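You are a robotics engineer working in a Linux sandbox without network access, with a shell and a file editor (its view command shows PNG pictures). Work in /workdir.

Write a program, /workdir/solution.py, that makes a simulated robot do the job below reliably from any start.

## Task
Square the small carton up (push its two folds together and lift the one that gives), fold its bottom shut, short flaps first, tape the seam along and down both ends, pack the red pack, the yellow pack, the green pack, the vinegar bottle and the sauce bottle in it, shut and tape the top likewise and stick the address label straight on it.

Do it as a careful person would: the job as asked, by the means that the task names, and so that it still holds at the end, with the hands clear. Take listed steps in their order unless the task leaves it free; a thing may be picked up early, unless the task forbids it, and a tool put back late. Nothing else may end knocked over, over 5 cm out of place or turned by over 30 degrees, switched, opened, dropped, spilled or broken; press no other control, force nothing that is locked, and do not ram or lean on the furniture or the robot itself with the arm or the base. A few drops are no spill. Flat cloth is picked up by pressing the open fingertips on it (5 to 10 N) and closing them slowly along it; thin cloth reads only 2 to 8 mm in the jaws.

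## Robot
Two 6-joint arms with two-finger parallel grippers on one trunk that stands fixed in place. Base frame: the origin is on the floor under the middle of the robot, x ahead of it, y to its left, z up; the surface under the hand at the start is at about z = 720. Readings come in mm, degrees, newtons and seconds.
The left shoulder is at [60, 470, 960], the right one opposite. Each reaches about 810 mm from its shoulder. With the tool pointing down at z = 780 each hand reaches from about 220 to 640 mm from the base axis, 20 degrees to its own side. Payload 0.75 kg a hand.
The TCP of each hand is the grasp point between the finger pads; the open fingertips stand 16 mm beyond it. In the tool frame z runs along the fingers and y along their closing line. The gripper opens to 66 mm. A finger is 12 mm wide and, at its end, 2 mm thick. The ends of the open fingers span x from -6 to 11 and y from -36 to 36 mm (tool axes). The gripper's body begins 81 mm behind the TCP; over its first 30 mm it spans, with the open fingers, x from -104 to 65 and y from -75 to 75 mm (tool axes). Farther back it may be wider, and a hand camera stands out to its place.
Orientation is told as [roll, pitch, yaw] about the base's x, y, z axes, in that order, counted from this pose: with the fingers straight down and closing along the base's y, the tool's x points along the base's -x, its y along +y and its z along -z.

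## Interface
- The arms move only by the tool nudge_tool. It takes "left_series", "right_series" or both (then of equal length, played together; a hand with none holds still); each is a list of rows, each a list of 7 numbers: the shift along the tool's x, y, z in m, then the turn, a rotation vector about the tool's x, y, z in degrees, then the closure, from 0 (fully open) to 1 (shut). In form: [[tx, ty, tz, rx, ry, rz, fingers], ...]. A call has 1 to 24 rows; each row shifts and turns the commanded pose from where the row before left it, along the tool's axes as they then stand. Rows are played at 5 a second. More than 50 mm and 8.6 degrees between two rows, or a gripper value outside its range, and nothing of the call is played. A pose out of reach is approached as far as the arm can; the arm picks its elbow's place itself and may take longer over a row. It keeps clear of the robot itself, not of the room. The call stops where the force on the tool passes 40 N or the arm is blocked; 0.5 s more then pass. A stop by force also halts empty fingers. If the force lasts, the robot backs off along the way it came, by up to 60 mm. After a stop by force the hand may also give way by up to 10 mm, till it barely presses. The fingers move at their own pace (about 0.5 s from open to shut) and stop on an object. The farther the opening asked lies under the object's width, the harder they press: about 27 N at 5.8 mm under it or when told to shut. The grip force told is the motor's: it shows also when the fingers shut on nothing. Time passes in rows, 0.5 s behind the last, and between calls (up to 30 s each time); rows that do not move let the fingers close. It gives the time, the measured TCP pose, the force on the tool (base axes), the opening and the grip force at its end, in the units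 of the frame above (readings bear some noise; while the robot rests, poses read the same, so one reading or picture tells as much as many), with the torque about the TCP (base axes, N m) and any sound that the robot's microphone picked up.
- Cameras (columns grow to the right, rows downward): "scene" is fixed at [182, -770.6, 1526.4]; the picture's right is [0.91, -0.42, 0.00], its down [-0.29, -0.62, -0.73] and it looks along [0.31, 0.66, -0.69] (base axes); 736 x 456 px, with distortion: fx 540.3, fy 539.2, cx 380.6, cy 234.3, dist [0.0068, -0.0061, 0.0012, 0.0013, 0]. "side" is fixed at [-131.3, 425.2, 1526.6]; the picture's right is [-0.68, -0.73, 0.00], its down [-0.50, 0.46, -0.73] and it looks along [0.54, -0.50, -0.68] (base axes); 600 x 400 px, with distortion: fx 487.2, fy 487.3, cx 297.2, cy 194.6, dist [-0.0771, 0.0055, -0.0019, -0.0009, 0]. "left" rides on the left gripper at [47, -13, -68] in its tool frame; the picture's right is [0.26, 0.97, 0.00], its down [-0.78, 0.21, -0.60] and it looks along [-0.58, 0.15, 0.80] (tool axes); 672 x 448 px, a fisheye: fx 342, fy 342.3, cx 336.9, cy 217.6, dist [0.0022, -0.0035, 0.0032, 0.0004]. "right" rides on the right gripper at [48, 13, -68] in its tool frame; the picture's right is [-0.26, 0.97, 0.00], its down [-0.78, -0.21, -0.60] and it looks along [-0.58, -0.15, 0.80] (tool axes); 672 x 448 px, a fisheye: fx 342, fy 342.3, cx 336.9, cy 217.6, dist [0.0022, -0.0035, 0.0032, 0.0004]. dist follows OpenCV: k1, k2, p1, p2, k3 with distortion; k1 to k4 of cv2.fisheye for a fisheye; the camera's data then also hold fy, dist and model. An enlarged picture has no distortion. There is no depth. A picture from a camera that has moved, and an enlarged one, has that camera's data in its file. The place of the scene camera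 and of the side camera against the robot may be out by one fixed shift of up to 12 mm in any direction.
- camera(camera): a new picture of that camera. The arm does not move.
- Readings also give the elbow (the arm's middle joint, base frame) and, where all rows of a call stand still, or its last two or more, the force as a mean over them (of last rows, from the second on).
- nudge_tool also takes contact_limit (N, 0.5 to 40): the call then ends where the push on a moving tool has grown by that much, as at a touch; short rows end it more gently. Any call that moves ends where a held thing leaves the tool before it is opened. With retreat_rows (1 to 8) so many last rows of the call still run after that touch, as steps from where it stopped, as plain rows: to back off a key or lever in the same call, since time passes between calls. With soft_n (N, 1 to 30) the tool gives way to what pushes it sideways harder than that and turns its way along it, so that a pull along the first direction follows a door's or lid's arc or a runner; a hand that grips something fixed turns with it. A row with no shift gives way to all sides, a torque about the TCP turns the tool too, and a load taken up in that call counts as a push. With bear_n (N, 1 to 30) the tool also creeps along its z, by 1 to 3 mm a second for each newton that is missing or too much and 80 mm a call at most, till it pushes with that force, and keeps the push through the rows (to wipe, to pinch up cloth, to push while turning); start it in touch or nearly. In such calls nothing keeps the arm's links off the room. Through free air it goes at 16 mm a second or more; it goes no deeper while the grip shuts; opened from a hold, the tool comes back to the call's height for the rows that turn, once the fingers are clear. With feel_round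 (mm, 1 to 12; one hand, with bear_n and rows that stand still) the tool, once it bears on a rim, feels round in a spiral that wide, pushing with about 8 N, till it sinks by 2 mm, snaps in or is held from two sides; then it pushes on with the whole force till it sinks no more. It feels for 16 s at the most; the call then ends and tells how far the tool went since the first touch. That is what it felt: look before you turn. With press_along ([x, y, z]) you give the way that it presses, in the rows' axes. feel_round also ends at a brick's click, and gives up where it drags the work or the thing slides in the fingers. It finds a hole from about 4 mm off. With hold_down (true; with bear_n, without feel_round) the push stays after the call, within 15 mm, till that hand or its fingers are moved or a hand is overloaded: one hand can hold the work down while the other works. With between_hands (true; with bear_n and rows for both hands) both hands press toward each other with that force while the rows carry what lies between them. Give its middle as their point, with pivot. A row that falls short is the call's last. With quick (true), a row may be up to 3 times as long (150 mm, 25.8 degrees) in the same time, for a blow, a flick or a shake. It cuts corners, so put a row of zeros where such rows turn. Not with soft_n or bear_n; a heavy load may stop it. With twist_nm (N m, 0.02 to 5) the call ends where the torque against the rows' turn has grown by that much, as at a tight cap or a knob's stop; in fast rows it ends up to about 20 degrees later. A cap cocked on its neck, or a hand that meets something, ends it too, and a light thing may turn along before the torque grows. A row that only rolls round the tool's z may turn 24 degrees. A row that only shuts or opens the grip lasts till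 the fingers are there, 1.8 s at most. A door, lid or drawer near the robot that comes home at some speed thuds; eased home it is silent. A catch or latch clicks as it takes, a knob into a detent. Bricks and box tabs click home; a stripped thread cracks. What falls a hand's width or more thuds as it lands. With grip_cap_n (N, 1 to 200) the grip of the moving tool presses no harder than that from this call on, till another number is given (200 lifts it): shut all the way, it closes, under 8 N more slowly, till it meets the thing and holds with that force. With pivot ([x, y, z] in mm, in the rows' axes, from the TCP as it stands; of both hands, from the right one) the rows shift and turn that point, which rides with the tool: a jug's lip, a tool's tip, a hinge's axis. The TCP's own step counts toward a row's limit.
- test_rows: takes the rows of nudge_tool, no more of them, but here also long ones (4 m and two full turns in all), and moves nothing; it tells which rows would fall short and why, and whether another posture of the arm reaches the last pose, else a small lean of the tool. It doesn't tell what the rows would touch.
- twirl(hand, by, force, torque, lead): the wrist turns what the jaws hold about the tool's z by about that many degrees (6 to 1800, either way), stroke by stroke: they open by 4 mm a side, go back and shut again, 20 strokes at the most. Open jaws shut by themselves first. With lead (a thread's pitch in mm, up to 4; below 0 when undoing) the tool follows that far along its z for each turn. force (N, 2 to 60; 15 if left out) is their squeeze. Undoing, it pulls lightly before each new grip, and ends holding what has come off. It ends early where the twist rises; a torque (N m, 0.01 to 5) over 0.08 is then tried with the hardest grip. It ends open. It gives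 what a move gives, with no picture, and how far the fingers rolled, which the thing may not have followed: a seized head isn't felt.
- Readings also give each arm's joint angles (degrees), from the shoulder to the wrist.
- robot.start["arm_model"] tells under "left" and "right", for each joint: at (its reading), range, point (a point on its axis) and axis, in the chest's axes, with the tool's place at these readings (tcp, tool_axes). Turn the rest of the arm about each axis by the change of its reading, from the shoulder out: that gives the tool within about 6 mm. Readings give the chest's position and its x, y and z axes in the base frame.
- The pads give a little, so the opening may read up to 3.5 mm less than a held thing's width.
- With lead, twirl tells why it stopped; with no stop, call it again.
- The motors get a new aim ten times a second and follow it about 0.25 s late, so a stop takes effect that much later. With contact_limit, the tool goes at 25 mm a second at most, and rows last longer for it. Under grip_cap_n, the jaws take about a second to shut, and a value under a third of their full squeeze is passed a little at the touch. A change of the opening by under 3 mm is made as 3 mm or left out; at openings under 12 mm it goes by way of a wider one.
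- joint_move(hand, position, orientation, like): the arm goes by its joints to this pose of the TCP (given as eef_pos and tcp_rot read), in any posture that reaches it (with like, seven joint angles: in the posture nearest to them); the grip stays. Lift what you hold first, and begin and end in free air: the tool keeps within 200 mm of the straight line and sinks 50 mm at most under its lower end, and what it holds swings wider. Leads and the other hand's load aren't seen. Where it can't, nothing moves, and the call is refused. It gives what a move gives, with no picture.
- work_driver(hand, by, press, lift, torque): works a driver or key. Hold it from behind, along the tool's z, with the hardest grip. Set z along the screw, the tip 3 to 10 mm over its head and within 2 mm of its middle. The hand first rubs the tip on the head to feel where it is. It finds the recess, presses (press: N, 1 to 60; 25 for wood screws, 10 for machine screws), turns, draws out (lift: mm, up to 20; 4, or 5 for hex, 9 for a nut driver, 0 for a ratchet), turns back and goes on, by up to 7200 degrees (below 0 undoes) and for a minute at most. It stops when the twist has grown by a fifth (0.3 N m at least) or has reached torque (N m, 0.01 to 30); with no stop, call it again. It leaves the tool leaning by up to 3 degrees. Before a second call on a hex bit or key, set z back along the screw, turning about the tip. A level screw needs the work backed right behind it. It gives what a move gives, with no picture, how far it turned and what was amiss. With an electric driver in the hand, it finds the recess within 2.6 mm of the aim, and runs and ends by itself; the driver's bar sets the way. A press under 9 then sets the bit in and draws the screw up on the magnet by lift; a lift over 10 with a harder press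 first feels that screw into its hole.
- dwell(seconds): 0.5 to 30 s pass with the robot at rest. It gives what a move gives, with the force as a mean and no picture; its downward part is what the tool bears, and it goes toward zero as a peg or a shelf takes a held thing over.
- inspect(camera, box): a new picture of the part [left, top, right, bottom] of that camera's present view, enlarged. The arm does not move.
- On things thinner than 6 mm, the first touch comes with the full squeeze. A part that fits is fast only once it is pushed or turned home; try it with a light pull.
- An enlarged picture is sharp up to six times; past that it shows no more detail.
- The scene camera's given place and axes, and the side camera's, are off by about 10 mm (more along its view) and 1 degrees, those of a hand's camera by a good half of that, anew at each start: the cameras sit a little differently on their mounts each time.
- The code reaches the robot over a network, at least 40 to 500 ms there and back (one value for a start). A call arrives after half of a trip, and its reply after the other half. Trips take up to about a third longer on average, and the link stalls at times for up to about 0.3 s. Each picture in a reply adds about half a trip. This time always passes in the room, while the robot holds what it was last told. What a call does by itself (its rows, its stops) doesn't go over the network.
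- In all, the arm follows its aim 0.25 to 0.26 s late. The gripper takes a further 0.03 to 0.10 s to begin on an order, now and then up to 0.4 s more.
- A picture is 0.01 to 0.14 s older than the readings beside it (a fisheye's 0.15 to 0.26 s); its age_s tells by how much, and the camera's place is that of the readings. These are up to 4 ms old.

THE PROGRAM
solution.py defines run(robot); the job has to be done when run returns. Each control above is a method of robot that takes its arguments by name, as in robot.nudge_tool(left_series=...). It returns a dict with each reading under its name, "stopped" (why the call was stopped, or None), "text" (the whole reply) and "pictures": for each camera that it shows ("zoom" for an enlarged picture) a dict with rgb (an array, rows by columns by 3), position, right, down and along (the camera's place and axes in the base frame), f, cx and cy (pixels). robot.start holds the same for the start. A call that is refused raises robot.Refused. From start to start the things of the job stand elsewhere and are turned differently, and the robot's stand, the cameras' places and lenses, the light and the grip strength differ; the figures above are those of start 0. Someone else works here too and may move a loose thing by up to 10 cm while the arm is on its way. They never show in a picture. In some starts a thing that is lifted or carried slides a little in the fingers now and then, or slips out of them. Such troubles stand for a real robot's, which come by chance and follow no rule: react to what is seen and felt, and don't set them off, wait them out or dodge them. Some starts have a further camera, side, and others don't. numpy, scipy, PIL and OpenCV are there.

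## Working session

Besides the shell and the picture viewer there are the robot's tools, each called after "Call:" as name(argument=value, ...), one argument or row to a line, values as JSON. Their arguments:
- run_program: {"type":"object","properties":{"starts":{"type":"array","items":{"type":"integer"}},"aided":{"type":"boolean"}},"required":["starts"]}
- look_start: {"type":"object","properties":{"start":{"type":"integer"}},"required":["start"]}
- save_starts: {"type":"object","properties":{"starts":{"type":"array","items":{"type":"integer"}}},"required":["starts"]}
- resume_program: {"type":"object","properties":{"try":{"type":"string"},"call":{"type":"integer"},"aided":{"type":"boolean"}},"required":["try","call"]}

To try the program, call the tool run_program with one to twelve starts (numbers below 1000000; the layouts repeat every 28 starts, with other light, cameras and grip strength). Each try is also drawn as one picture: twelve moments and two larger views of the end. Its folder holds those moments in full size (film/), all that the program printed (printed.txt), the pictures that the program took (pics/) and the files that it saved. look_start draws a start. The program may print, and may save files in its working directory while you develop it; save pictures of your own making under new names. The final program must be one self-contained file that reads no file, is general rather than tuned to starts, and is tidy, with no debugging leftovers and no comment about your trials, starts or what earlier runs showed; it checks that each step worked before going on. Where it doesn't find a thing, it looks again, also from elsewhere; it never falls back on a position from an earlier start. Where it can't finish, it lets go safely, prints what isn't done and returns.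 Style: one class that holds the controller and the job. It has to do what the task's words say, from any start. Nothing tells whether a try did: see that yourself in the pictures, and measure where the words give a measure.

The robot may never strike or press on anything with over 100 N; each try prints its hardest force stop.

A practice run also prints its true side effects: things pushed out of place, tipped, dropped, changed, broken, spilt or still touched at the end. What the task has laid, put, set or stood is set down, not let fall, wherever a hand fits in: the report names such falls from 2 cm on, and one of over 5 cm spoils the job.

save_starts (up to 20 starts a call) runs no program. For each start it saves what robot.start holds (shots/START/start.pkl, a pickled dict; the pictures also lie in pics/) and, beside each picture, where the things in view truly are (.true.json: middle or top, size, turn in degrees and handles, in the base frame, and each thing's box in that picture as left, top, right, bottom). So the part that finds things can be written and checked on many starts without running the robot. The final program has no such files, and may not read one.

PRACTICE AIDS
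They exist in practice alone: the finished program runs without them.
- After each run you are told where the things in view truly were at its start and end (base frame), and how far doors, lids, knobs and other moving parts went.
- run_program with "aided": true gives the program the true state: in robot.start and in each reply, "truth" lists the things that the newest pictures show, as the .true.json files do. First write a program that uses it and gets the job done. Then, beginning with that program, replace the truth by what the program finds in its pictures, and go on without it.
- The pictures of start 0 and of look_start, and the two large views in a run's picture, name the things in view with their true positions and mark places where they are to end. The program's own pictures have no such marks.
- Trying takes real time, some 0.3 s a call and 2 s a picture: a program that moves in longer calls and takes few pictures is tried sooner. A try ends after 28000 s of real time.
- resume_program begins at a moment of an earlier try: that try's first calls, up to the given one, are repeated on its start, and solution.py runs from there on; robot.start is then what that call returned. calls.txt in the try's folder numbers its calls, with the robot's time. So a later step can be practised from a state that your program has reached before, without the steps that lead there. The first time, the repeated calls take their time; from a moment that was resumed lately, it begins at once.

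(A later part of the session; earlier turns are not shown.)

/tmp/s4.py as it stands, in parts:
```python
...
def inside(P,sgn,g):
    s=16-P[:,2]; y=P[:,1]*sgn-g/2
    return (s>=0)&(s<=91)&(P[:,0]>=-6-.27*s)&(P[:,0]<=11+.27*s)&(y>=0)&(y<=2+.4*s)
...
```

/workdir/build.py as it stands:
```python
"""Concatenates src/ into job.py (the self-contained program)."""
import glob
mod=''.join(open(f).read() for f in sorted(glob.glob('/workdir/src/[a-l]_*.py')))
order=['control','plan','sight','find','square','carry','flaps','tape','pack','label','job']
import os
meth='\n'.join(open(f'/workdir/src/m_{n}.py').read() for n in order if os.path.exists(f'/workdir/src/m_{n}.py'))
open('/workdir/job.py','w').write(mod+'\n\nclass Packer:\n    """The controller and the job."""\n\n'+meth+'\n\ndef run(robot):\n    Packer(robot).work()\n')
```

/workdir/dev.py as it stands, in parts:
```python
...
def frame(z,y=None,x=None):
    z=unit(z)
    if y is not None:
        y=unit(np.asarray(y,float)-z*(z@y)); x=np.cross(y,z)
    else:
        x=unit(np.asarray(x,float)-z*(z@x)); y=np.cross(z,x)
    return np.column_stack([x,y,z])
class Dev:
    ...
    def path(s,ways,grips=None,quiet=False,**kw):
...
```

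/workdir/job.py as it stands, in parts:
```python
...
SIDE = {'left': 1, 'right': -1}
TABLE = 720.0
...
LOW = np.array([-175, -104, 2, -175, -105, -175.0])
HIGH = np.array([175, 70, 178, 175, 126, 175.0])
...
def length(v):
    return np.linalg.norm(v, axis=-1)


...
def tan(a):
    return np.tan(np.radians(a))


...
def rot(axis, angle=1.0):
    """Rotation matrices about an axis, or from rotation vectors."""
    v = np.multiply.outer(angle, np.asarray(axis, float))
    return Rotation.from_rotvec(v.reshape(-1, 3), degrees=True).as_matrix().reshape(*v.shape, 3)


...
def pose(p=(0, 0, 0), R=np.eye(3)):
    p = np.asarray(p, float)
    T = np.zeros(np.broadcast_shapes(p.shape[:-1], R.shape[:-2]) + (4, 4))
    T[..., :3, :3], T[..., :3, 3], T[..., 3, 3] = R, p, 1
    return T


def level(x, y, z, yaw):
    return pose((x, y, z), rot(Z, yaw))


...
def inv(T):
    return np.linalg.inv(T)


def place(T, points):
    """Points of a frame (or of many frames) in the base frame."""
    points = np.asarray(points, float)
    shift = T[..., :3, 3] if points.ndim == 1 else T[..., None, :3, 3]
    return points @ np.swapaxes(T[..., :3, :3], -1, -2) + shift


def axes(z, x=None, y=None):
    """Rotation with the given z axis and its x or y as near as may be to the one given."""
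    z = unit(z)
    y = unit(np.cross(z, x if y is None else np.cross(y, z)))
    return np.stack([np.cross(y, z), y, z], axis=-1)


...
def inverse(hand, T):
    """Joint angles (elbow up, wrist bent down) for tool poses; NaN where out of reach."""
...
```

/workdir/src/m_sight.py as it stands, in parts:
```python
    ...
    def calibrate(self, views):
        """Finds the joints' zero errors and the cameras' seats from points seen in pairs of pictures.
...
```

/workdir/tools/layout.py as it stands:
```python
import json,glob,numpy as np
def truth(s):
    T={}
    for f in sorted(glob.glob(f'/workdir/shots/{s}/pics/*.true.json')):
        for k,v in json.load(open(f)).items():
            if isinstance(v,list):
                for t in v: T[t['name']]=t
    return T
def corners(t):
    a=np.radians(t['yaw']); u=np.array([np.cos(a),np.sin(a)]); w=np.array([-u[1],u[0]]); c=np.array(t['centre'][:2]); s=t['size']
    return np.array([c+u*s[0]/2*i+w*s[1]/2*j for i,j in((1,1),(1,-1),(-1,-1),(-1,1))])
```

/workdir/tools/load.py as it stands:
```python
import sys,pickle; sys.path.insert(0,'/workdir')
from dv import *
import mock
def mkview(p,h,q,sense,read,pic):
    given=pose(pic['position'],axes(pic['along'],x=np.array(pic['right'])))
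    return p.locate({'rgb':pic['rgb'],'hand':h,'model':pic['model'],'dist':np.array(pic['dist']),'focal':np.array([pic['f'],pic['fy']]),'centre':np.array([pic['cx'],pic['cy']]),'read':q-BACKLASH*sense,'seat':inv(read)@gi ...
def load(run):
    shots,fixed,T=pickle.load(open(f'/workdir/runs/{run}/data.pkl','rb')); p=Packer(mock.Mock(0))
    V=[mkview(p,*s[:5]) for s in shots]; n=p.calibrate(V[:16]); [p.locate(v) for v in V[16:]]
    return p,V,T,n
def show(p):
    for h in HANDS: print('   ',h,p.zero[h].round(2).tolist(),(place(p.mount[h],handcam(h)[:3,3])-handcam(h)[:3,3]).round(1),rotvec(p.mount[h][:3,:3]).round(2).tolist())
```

```bash
cd /workdir
cat > src/d_shapes.py <<'E'


def block_points(x, y, z, spacing):
    grids = [np.linspace(a, b, max(2, round((b - a) / spacing) + 1)) for a, b in (x, y, z)]
    points = np.array(list(itertools.product(*grids)))
    return points[np.any((points == points.min(0)) | (points == points.max(0)), axis=1)]


GRIPPER_BODY = np.concatenate([block_points((-22, 22), (-77, 77), (-102, -75), 24),
                               block_points((-104, -58), (-23, 23), (-140, -97), 24),
                               block_points((42, 65), (-26, 26), (-98, -66), 26),
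                               block_points((-33, 33), (-33, 33), (-225, -110), 33)])


def finger_points(opening, first=0):
    """Points on the fingers' edges (tool frame), from `first` mm behind their ends."""
    back = np.array([d for d in (0, 8, 18, 30, 45, 60, 75, 90) if d >= first], float)
    wide, thick = np.minimum(0.21 * back, 15), np.minimum(1.5 + 0.43 * back, 32)
    return np.concatenate([np.column_stack([x, side * (opening / 2 + y + 0 * back), 16 - back])
                           for x in (-3 - wide, 9 + wide) for y in (0, thick) for side in (1, -1)])


def hand_points(opening, first=0):
    return np.concatenate([finger_points(opening, first), GRIPPER_BODY])


def block(T, size, middle=(0, 0, 0)):
    """An obstacle: a block of the given size about a point of a frame."""
    return inv(T @ pose(middle)), np.array(size, float) / 2


def distance(points, blocks):
    """Least distance of points (..., n, 3) from the blocks; below zero inside."""
    least = np.full(points.shape[:-2], np.inf)
    for T, half in blocks:
        d = np.abs(points @ T[:3, :3].T + T[:3, 3]) - half
        least = np.minimum(least, (length(np.maximum(d, 0)) + np.minimum(d.max(-1), 0)).min(-1))
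    return least


def joint_room(q):
    """Degrees left to the nearest joint limit, stretched elbow or straight wrist, for each path (..., n, 6)."""
    room = np.minimum(q - [*LOW[:2], 16, LOW[3], 8, LOW[5]], HIGH - q).min(axis=(-1, -2))
    if q.shape[-2] > 1:
        room = np.minimum(room, 100 - np.abs(np.diff(q, axis=-2)).max(axis=(-1, -2)))
    return np.nan_to_num(room, nan=-99)


TABLE_TOP = block(pose((600, 0, TABLE - 50)), (830, 2000, 100))
ROBOT_STAND = block(pose((0, 0, 635)), (350, 1200, 400))
E
python build.py; cat > tools/world.py <<'E'
import sys; sys.path.insert(0,'/workdir'); sys.path.insert(0,'/workdir/tools')
from dv import *
import layout
def lv(t,z=TABLE): return level(t['centre'][0],t['centre'][1],z,t['yaw'])
def world(T):
    if isinstance(T,int): T=layout.truth(T)
    W={'flat':lv(T['small carton'])@pose((75,0,0))}
    for n in('red pack','yellow pack','green pack','vinegar bottle','sauce bottle'): W[n]=lv(T[n],726)
    W['tray']=lv(T['yellow pack'])@pose((40,0,0)); W['label']=lv(T['address label'],795); W['feeder']=lv(T['address label'])@pose((0,26,0))
    W['gun']=lv(T['red tape gun']) if 'red tape gun' in T else level(W['feeder'][0,3]+20,W['feeder'][1,3]-160,TABLE,12)
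    return W
def obstacles(W):
    B=[block(W[n],(72,35,112),(0,0,56)) for n in W if 'pack' in n]+[block(W[n],(34,34,92),(0,0,46)) for n in W if 'bottle' in n]
    return B+[block(W['tray'],(200,250,15),(0,0,7.5)),block(W['feeder'],(120,118,75),(0,0,37.5)),block(W['label'],(100,114,4)),block(W['gun'],(310,110,58),(0,0,29))]
E
python - <<'E'
import sys; sys.path.insert(0,'tools')
from world import *
import pickle
T=pickle.load(open('cal/v1.pkl','rb'))[3]
for n,t in T.items():
    if 'carton' not in n: print({k:v for k,v in t.items() if k!='box'})
def poke(F,h,w,lean,side,flip,z):
    s=SIDE[h]; R=rot(X,side)@axes(-Z+s*X*tan(lean),y=X*flip); tip=np.array([3,-s*33*flip,16.])
    return F@pose(np.array([-s*185,w,z])-R@tip,R)
P=hand_points(66,8)
for st in range(28):
    W=world(st); B=obstacles(W)+[ROBOT_STAND]; out=[]
    for sides in((0,),(-35,-20,0,20,35)):
      best=(-99,)
      for w in(-55,-30,0,30,55):
        r=[]
        for h,lean,z in(('left',18,2),('right',10,9)):
            c=[]
            for side in sides:
                for flip in(1,-1):
                    Tt=np.array([poke(W['flat'],h,w,lean,side,flip,z)@pose(),pose(Z*100)@poke(W['flat'],h,w,lean,side,flip,z)]); q=inverse(h,Tt)
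                    if joint_room(q)>3: c.append((round(float(distance(place(Tt[0],P),B))),side,flip))
            r.append(max(c) if c else (-99,))
        best=max(best,(min(r[0][0],r[1][0]),w,r))
      out.append(best)
    print(st,out)
E
```

```text
{'name': 'red pack', 'centre': [563.0, 334.0, 782.0], 'size': [72.0, 35.0, 112.0], 'yaw': 107.0, 'tilt': 0, 'foot_top_z': [726.0, 838.0]}
{'name': 'yellow pack', 'centre': [493.0, 308.0, 782.0], 'size': [72.0, 35.0, 112.0], 'yaw': 110.0, 'tilt': 0, 'foot_top_z': [726.0, 838.0]}
{'name': 'green pack', 'centre': [422.0, 283.0, 782.0], 'size': [72.0, 35.0, 112.0], 'yaw': 113.0, 'tilt': 0, 'foot_top_z': [726.0, 838.0]}
{'name': 'vinegar bottle', 'centre': [503.0, 413.0, 772.0], 'size': [34.0, 34.0, 92.0], 'yaw': 110.0, 'tilt': 0, 'foot_top_z': [726.0, 818.0]}
{'name': 'sauce bottle', 'centre': [418.0, 382.0, 772.0], 'size': [34.0, 34.0, 92.0], 'yaw': 110.0, 'tilt': 0, 'foot_top_z': [726.0, 818.0]}
{'name': 'address label', 'centre': [459.0, -331.0, 795.0], 'size': [76.0, 114.0, 0.0], 'yaw': -83.0, 'tilt': 0, 'foot_top_z': [794.0, 796.0]}
{'name': 'sampler tray', 'centre': [479.0, 346.0, 727.0], 'size': [200.0, 250.0, 15.0], 'yaw': 110.0, 'tilt': 0, 'foot_top_z': [720.0, 735.0]}
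{'name': 'bench scale tare button', 'centre': [524.0, 579.0, 747.0], 'handles': [[524.0, 579.0, 749.0]], 'moves': 'slides', 'axis': [0.0, 0.0, -1.0], 'now': -0.0, 'shut_open': [0.0, 2.0]}
{'name': 'label feeder', 'centre': [485.0, -328.0, 757.0], 'size': [120.0, 118.0, 75.0], 'yaw': -83.0, 'tilt': 0, 'foot_top_z': [720.0, 795.0]}
{'name': 'red tape gun', 'centre': [502.0, -471.0, 749.0], 'size': [307.0, 125.0, 58.0], 'yaw': 12.0, 'tilt': 0, 'foot_top_z': [720.0, 778.0], 'handles': [[414.0, -507.0, 749.0]]}
{'name': 'bench scale power button', 'centre': [524.0, 608.0, 747.0], 'handles': [[524.0, 608.0, 749.0]], 'moves': 'slides', 'axis': [0.0, 0.0, -1.0], 'now': -0.0, 'shut_open': [0.0, 2.0]}
0 [(-13, -55, [(41, 0, -1), (-13, 0, -1)]), (-11, 55, [(33, 20, 1), (-11, -20, 1)])]
1 [(-4, -55, [(61, 0, 1), (-4, 0, 1)]), (11, -55, [(74, 20, -1), (11, 35, 1)])]
2 [(21, -55, [(89, 0, 1), (21, 0, -1)]), (21, -55, [(99, 20, -1), (21, 0, -1)])]
3 [(-4, -55, [(64, 0, -1), (-4, 0, -1)]), (-4, -55, [(68, -20, 1), (-4, 0, -1)])]
4 [(13, -55, [(61, 0, -1), (13, 0, 1)]), (16, -30, [(60, 20, -1), (16, 35, 1)])]
5 [(-11, -55, [(19, 0, -1), (-11, 0, 1)]), (-5, 55, [(32, 0, -1), (-5, -35, 1)])]
6 [(16, 55, [(61, 0, 1), (16, 0, -1)]), (38, -55, [(100, 0, -1), (38, 20, -1)])]
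7 [(4, 55, [(67, 0, 1), (4, 0, -1)]), (6, 30, [(77, 0, -1), (6, -20, -1)])]
8 [(-7, -55, [(-7, 0, 1), (0, 0, -1)]), (0, -55, [(11, 35, -1), (0, 0, -1)])]
9 [(13, 55, [(22, 0, -1), (13, 0, 1)]), (19, 0, [(22, -35, -1), (19, 35, -1)])]
10 [(-17, 55, [(31, 0, 1), (-17, 0, -1)]), (-8, -55, [(57, 0, -1), (-8, 20, -1)])]
11 [(-3, 55, [(-1, 0, 1), (-3, 0, 1)]), (-3, 55, [(12, 35, 1), (-3, 0, 1)])]
12 [(2, 55, [(54, 0, 1), (2, 0, 1)]), (9, 55, [(54, 20, -1), (9, -20, -1)])]
13 [(33, -55, [(44, 0, 1), (33, 0, 1)]), (51, -30, [(52, -35, 1), (51, 35, -1)])]
14 [(53, 0, [(65, 0, -1), (53, 0, 1)]), (64, 0, [(95, -20, -1), (64, 20, -1)])]
15 [(-13, 55, [(68, 0, 1), (-13, 0, -1)]), (-2, 55, [(72, -20, -1), (-2, -20, -1)])]
16 [(46, -55, [(115, 0, 1), (46, 0, -1)]), (82, -55, [(129, 20, -1), (82, 20, -1)])]
17 [(2, 55, [(24, 0, 1), (2, 0, 1)]), (2, 55, [(42, 35, 1), (2, 0, 1)])]
18 [(17, 55, [(26, 0, 1), (17, 0, -1)]), (17, 55, [(52, 35, 1), (17, 0, -1)])]
19 [(21, -55, [(21, 0, 1), (41, 0, -1)]), (26, -55, [(26, 20, -1), (41, 0, -1)])]
20 [(-3, -55, [(59, 0, 1), (-3, 0, 1)]), (-1, -30, [(60, 0, -1), (-1, 35, 1)])]
21 [(-4, -30, [(-4, 0, -1), (47, 0, -1)]), (14, -55, [(14, 35, 1), (53, 0, -1)])]
22 [(12, -55, [(74, 0, -1), (12, 0, 1)]), (50, -55, [(74, 0, -1), (50, 35, 1)])]
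23 [(-12, -30, [(43, 0, 1), (-12, 0, -1)]), (25, 55, [(37, 35, 1), (25, -20, -1)])]
24 [(-4, -55, [(31, 0, 1), (-4, 0, 1)]), (11, -55, [(31, 35, -1), (11, 35, 1)])]
25 [(57, -55, [(68, 0, -1), (57, 0, -1)]), (57, -55, [(73, -20, 1), (57, 0, -1)])]
26 [(50, -55, [(50, 0, -1), (52, 0, -1)]), (52, -55, [(57, -20, 1), (52, 0, -1)])]
27 [(1, -55, [(96, 0, 1), (1, 0, -1)]), (3, -30, [(101, 35, -1), (3, 20, -1)])]
```

```bash
cd /workdir; python - <<'E'
import sys; sys.path.insert(0,'tools')
from world import *
def poke(h,w,lean,side,flip,z):
    s=SIDE[h]; R=rot(X,side)@axes(-Z+s*X*tan(lean),y=X*flip); tip=np.array([3,-s*33*flip,16.])
    return pose(np.array([-s*185,w,z])-R@tip,R)
P=hand_points(66,8); rim=block_points((-185,185),(-143,143),(2,8),20); rim=rim[rim[:,2]<3]; rim=rim[(np.abs(rim[:,0])>184)|(np.abs(rim[:,1])>142)]
mv=np.array(list(itertools.product(range(-50,11,10),range(-60,61,30),range(-16,17,8))))
for st in range(28):
    W=world(st); B=obstacles(W)+[ROBOT_STAND]
    F=W['flat']@pose(mv*[1,1,0],rot(Z,mv[:,2])); cl=distance(place(F,rim),B[:-1]); near=place(F,rim)[...,0].min(1); c0=distance(place(W['flat'],rim),B[5:6])
    keep=(cl>min(6,distance(place(W['flat'],rim),B[:-1])-1))&(near>min(200,place(W['flat'],rim)[:,0].min())-1); F=F[keep]; m=mv[keep]
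    res={}
    for w in(-40,0,40):
        r=[]
        for h,lean,z in(('left',18,2),('right',10,9)):
            c=np.full(len(F),-99.)
            for side in (0,):
                for flip in(1,-1):
                    T=F@poke(h,w,lean,side,flip,z); q=inverse(h,np.stack([T,pose(Z*100)@T],1))
                    c=np.maximum(c,np.where(joint_room(q)>3,distance(place(T,P),B),-99))
            r.append(c)
        res[w]=np.minimum(*r)
    def b(sel,ws):
        v=np.array([np.where(sel,res[w],-99) for w in ws]); i,j=np.unravel_index(v.argmax(),v.shape); return round(v[i,j]),ws[i],m[j].tolist()
    print(st,'tray gap',round(c0),'u only',b((m[:,1:]==0).all(1),[0]),b((m[:,1:]==0).all(1),[-40,0,40]),'uw',b(m[:,2]==0,[-40,0,40]),'all',b(m[:,2]<99,[-40,0,40]))
E
```

```text
0 tray gap 63 u only (6, 0, [-40, 0, 0]) (6, 0, [-40, 0, 0]) uw (15, 0, [-50, 60, 0]) all (29, 40, [-30, 60, 8])
1 tray gap 83 u only (7, 0, [-30, 0, 0]) (27, -40, [-50, 0, 0]) uw (38, -40, [-50, -60, 0]) all (53, -40, [-40, -60, -8])
2 tray gap 10 u only (-8, 0, [10, 0, 0]) (6, -40, [10, 0, 0]) uw (76, -40, [-50, -60, 0]) all (76, -40, [-50, -60, 0])
3 tray gap 109 u only (20, 0, [-40, 0, 0]) (22, 40, [-50, 0, 0]) uw (27, 40, [-50, 60, 0]) all (52, -40, [-10, -60, -16])
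4 tray gap 40 u only (19, 0, [-30, 0, 0]) (24, -40, [-30, 0, 0]) uw (40, -40, [-40, -30, 0]) all (42, -40, [-10, -30, -8])
5 tray gap 61 u only (2, 0, [-30, 0, 0]) (2, -40, [-20, 0, 0]) uw (19, 40, [-50, 60, 0]) all (23, 40, [-10, 60, 8])
6 tray gap 81 u only (38, 0, [-50, 0, 0]) (45, -40, [-50, 0, 0]) uw (56, -40, [-20, -60, 0]) all (80, -40, [10, -60, -16])
7 tray gap 75 u only (-11, 0, [0, 0, 0]) (2, 40, [0, 0, 0]) uw (38, 40, [0, 60, 0]) all (57, 0, [-20, 60, 16])
8 tray gap 25 u only (-4, 0, [-20, 0, 0]) (-3, -40, [0, 0, 0]) uw (-3, -40, [0, 0, 0]) all (24, 40, [-30, 60, 16])
9 tray gap 27 u only (7, 0, [10, 0, 0]) (13, 40, [0, 0, 0]) uw (28, -40, [10, -60, 0]) all (31, -40, [0, 60, -16])
10 tray gap 62 u only (11, 0, [-50, 0, 0]) (11, 0, [-50, 0, 0]) uw (16, 40, [0, 60, 0]) all (33, -40, [-30, -60, -16])
11 tray gap 16 u only (-8, 0, [-10, 0, 0]) (-7, -40, [-10, 0, 0]) uw (2, -40, [-20, -60, 0]) all (27, -40, [-40, -60, -8])
12 tray gap 92 u only (-12, 0, [0, 0, 0]) (-2, 40, [0, 0, 0]) uw (26, 40, [-20, 60, 0]) all (46, -40, [-20, -30, -16])
13 tray gap 92 u only (25, 0, [-20, 0, 0]) (29, -40, [-10, 0, 0]) uw (44, 40, [-50, 60, 0]) all (57, 0, [-50, 60, -16])
14 tray gap 26 u only (60, 0, [-10, 0, 0]) (60, 0, [-10, 0, 0]) uw (63, -40, [-40, 60, 0]) all (90, -40, [-50, 60, -16])
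15 tray gap 84 u only (6, 0, [-40, 0, 0]) (17, 40, [-50, 0, 0]) uw (27, 40, [-40, 60, 0]) all (38, 40, [-30, 60, 8])
16 tray gap 89 u only (26, 0, [-50, 0, 0]) (62, -40, [-50, 0, 0]) uw (95, -40, [-50, -60, 0]) all (98, -40, [0, -60, -16])
17 tray gap 65 u only (17, 0, [-50, 0, 0]) (17, 0, [-50, 0, 0]) uw (21, 40, [0, 60, 0]) all (55, -40, [-50, -60, -16])
18 tray gap 28 u only (26, 0, [-20, 0, 0]) (26, 0, [-20, 0, 0]) uw (60, -40, [-50, -60, 0]) all (78, -40, [-30, -60, -16])
19 tray gap 15 u only (0, 0, [0, 0, 0]) (19, -40, [10, 0, 0]) uw (19, -40, [10, 0, 0]) all (19, -40, [10, 0, 0])
20 tray gap 99 u only (13, 0, [-50, 0, 0]) (16, -40, [-40, 0, 0]) uw (25, -40, [-40, -60, 0]) all (47, 40, [-20, 60, 16])
21 tray gap 27 u only (-3, 0, [-20, 0, 0]) (-2, -40, [0, 0, 0]) uw (16, -40, [10, -60, 0]) all (47, -40, [10, -60, 8])
22 tray gap 43 u only (13, 0, [-40, 0, 0]) (19, -40, [-40, 0, 0]) uw (33, -40, [-30, -30, 0]) all (57, -40, [-30, -60, -8])
23 tray gap 37 u only (9, 0, [-30, 0, 0]) (9, 0, [-30, 0, 0]) uw (12, -40, [-50, -60, 0]) all (34, 40, [-20, -30, 16])
24 tray gap 53 u only (12, 0, [-30, 0, 0]) (12, 0, [-30, 0, 0]) uw (24, -40, [-30, -60, 0]) all (31, -40, [0, -60, -8])
25 tray gap 43 u only (29, 0, [-30, 0, 0]) (49, -40, [-30, 0, 0]) uw (49, -40, [-30, 0, 0]) all (49, -40, [-30, 0, 0])
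26 tray gap 49 u only (13, 0, [-20, 0, 0]) (44, -40, [-20, 0, 0]) uw (44, -40, [-20, 0, 0]) all (50, -40, [10, -30, -8])
27 tray gap 59 u only (17, 0, [-50, 0, 0]) (18, -40, [-50, 0, 0]) uw (58, -40, [-50, -60, 0]) all (73, -40, [-50, -60, -8])
```

```bash
cd /workdir; cat runs/030_start13/solution.py | tail -22; grep -v "^$" runs/030_start13/log.txt | cut -c1-170 | tail -32; grep -E "^(table|[0-9]+ \()|lw" runs/026_start13/log.txt | cut -c1-150 | head -24
```

```text
import sys,os; sys.path.insert(0,'/workdir')
from arm import *
def run(robot):
    tolog(); st,r,u,w=pickle.load(open('/workdir/st026.pkl','rb')); d=Bot(robot,st)
    tr=np.array([2,-33,16.])
    def P(th,out=0,up=0,lr=8):
        t=np.radians(th); RR=frame(rv(w*lr)@-Z,y=-u)
        return r+u*(150*np.cos(t)+out)+Z*(150*(np.sin(t)-1)+up+5)-RR@tr,RR
    def now(): return d.T['small carton left wall']['now']
    a=90
    for top,hold in ((136,2),(136,4),(136,8),(136,16)):
        d.follow({'right':[P(th) for th in np.linspace(a+2,top,14)]},free=False,push={'right':-u*1-Z*2},say=1); print(top,hold); ang(d)
        if hold: d.r=robot.dwell(seconds=hold); ang(d)
        d.follow({'right':[P(th,5,4) for th in np.arange(top,85,-5)]},free=False,push={'right':u*0})
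        d.to(right=P(80,8,12),free=False); d.to(right=P(70,8,25),free=False); look(d); a=now()
        d.to(right=P(a,14,20),free=False); d.to(right=P(a,14,0),free=False); d.to(right=P(a,0,0),free=False)
    d.by(right=u*10+Z*20); d.by(right=Z*100); look(d)
    pickle.dump((d.state(),u,w),open('/workdir/st030.pkl','wb'))
t37 r p[397.2 -70.9 854.5] e[1.3 0.8 5. ] er[ 0.5 -0.6 -0.1] F[-3.6 -5.   5.7] w66.0 g0 q[48 35 78  6 60 46]
136 2
     bbf:0.0 btf:0.0 bw:45.0 ftf:0.0 lw:135.0 rbf:-0.0 rtf:-0.0 rw:135.0 [([394.0, -98.0, 722.0], -90.0, 0)]
     bbf:0.0 btf:0.0 bw:45.0 ftf:0.0 lw:135.0 rbf:-0.0 rtf:-0.0 rw:135.0 [([394.0, -98.0, 722.0], -90.0, 0)]
     fbf:1.0 lw:135.0 rw:85.8 [([394.0, -98.0, 722.0], -90.0, 0)]
t51 r p[399.5 -74.4 853.9] e[ 3.6 -2.7  4.4] er[ 0.1 -0.7 -0.1] F[4.6 3.7 4.5] w66.0 g0 q[48 35 78  6 60 46]
136 4
     bbf:0.0 btf:0.0 bw:45.0 ftf:0.1 lw:135.0 rbf:-0.0 rtf:-0.0 rw:135.0 [([394.0, -102.0, 722.0], -88.0, 0)]
     bbf:0.0 btf:0.0 bw:45.0 ftf:0.1 lw:135.0 rbf:-0.0 rtf:-0.0 rw:135.0 [([394.0, -102.0, 722.0], -88.0, 0)]
     fbf:0.9 lw:135.0 rw:92.1 [([394.0, -102.0, 722.0], -88.0, 0)]
t67 r p[401.6 -75.2 854. ] e[ 5.7 -3.5  4.5] er[ 0.1 -0.9 -0.1] F[3.9 1.6 5.1] w66.0 g0 q[47 36 78  5 60 46]
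136 8
     bbf:0.0 btf:0.0 bw:45.0 ftf:0.1 lw:135.0 rbf:-0.0 rtf:-0.0 rw:135.0 [([396.0, -103.0, 722.0], -87.0, 0)]
     bbf:0.0 btf:0.0 bw:45.0 ftf:0.1 lw:135.0 rbf:-0.0 rtf:-0.0 rw:135.0 [([396.0, -103.0, 722.0], -87.0, 0)]
     fbf:0.9 lw:135.0 rw:92.3 [([396.0, -103.0, 722.0], -88.0, 0)]
t87 r p[401.3 -74.1 854.2] e[ 5.4 -2.4  4.7] er[ 0.2 -0.8  0.2] F[4.3 2.4 5.1] w66.0 g0 q[47 36 77  6 60 46]
136 16
     bbf:0.0 btf:0.0 bw:45.0 fbf:0.9 ftf:0.1 lw:135.0 rbf:-0.0 rtf:-0.0 rw:135.0 [([401.0, -101.0, 722.0], -87.0, 0)]
     bbf:0.0 btf:0.0 bw:45.0 fbf:0.9 ftf:0.1 lw:135.0 rbf:0.0 rtf:0.0 rw:135.0 [([401.0, -101.0, 722.0], -87.0, 0)]
     fbf:0.9 lw:135.0 rw:92.3 [([401.0, -101.0, 722.0], -87.0, 0)]
     fbf:0.9 lw:92.5 rw:92.5 [([403.0, -86.0, 722.0], -88.0, 0)]
table 1.3641089574568923 2.1407373084017536
     bbf:0.0 btf:0.0 bw:171.6 ftf:0.0 ltf:0.0 lw:8.4 rbf:-0.0 rw:8.4 [([397.0, 50.0, 722.0], -92.0, 0)]
11 (array([446.9, 158.5, 724.4]), array([ 382.8, -206.8,  750.7]))
     bbf:0.0 btf:0.0 bw:170.7 ftf:0.0 ltf:0.0 lw:9.3 rbf:-0.0 rw:9.3 [([396.0, 50.0, 722.0], -94.0, 0)]
16 (array([448.2, 157.8, 724.6]), array([ 384.7, -205.9,  763.9]))
     bbf:0.0 btf:0.0 bw:166.5 ftf:0.0 ltf:0.0 lw:13.5 rbf:-0.0 rw:13.5 [([398.0, 49.0, 723.0], -94.0, 0)]
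25 (array([449.2, 153. , 724.2]), array([ 388.8, -207.9,  787.2]))
     bbf:0.0 btf:0.0 bw:166.5 ftf:0.0 ltf:0.0 lw:13.5 rbf:-0.0 rw:13.5 [([399.0, 44.0, 729.0], -93.0, 4)]
40 (array([454.6, 140.2, 724. ]), array([ 391.9, -212.8,  821.1]))
     bbf:0.0 btf:0.0 bw:166.8 ftf:0.0 ltf:0.0 lw:13.3 rbf:-0.0 rw:13.3 [([404.0, 32.0, 740.0], -93.0, 10)]
55 (array([463.7, 123. , 724.3]), array([ 396.7, -220.5,  847.9]))
     bbf:0.0 btf:0.0 bw:167.0 ftf:0.0 ltf:0.0 lw:13.0 rbf:-0.0 rw:13.0 [([412.0, 18.0, 748.0], -94.0, 14)]
70 (array([458. ,  79.8, 722.7]), array([ 394.9, -217.3,  867.7]))
     bbf:-0.0 btf:-0.0 bw:125.1 ftf:0.0 ltf:0.0 lw:55.0 rbf:-0.0 rw:54.9 [([406.0, -31.0, 729.0], -94.0, 4)]
80 (array([440.3,  38. , 722.7]), array([ 393.8, -210.1,  878. ]))
     bbf:0.0 btf:0.0 bw:100.2 ftf:0.0 ltf:0.0 lw:79.8 rbf:-0.0 rw:79.8 [([394.0, -77.0, 725.0], -90.0, 1)]
88 (array([440.6,  17.4, 723. ]), array([ 392.6, -208.3,  879.5]))
     bbf:0.0 btf:0.0 bw:91.3 ftf:0.0 ltf:0.0 lw:88.7 rbf:-0.0 rw:88.7 [([394.0, -97.0, 725.0], -91.0, 1)]
     bbf:0.0 btf:0.0 bw:89.9 ftf:0.0 ltf:0.0 lw:90.1 rbf:-0.0 rw:90.1 [([394.0, -98.0, 723.0], -91.0, 1)]
     bbf:0.0 btf:0.0 bw:90.6 lbf:0.0 ltf:0.0 lw:89.4 rbf:-0.0 rw:89.4 [([394.0, -98.0, 722.0], -90.0, 0)]
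     bbf:0.0 btf:0.0 bw:90.4 ftf:0.0 lw:89.6 rbf:-0.0 rw:89.6 [([394.0, -98.0, 722.0], -90.0, 0)]
     bbf:0.0 btf:0.0 bw:80.7 ftf:0.0 lw:99.3 rbf:-0.0 rtf:-0.0 rw:99.3 [([394.0, -98.0, 722.0], -90.0, 0)]
     bbf:0.0 btf:0.0 bw:69.9 ftf:0.0 lw:110.1 rbf:-0.0 rtf:-0.0 rw:110.1 [([394.0, -98.0, 722.0], -90.0, 0)]
     bbf:0.0 btf:0.0 bw:59.0 ftf:0.0 lw:121.0 rbf:-0.0 rtf:-0.0 rw:121.0 [([394.0, -98.0, 722.0], -90.0, 0)]
```

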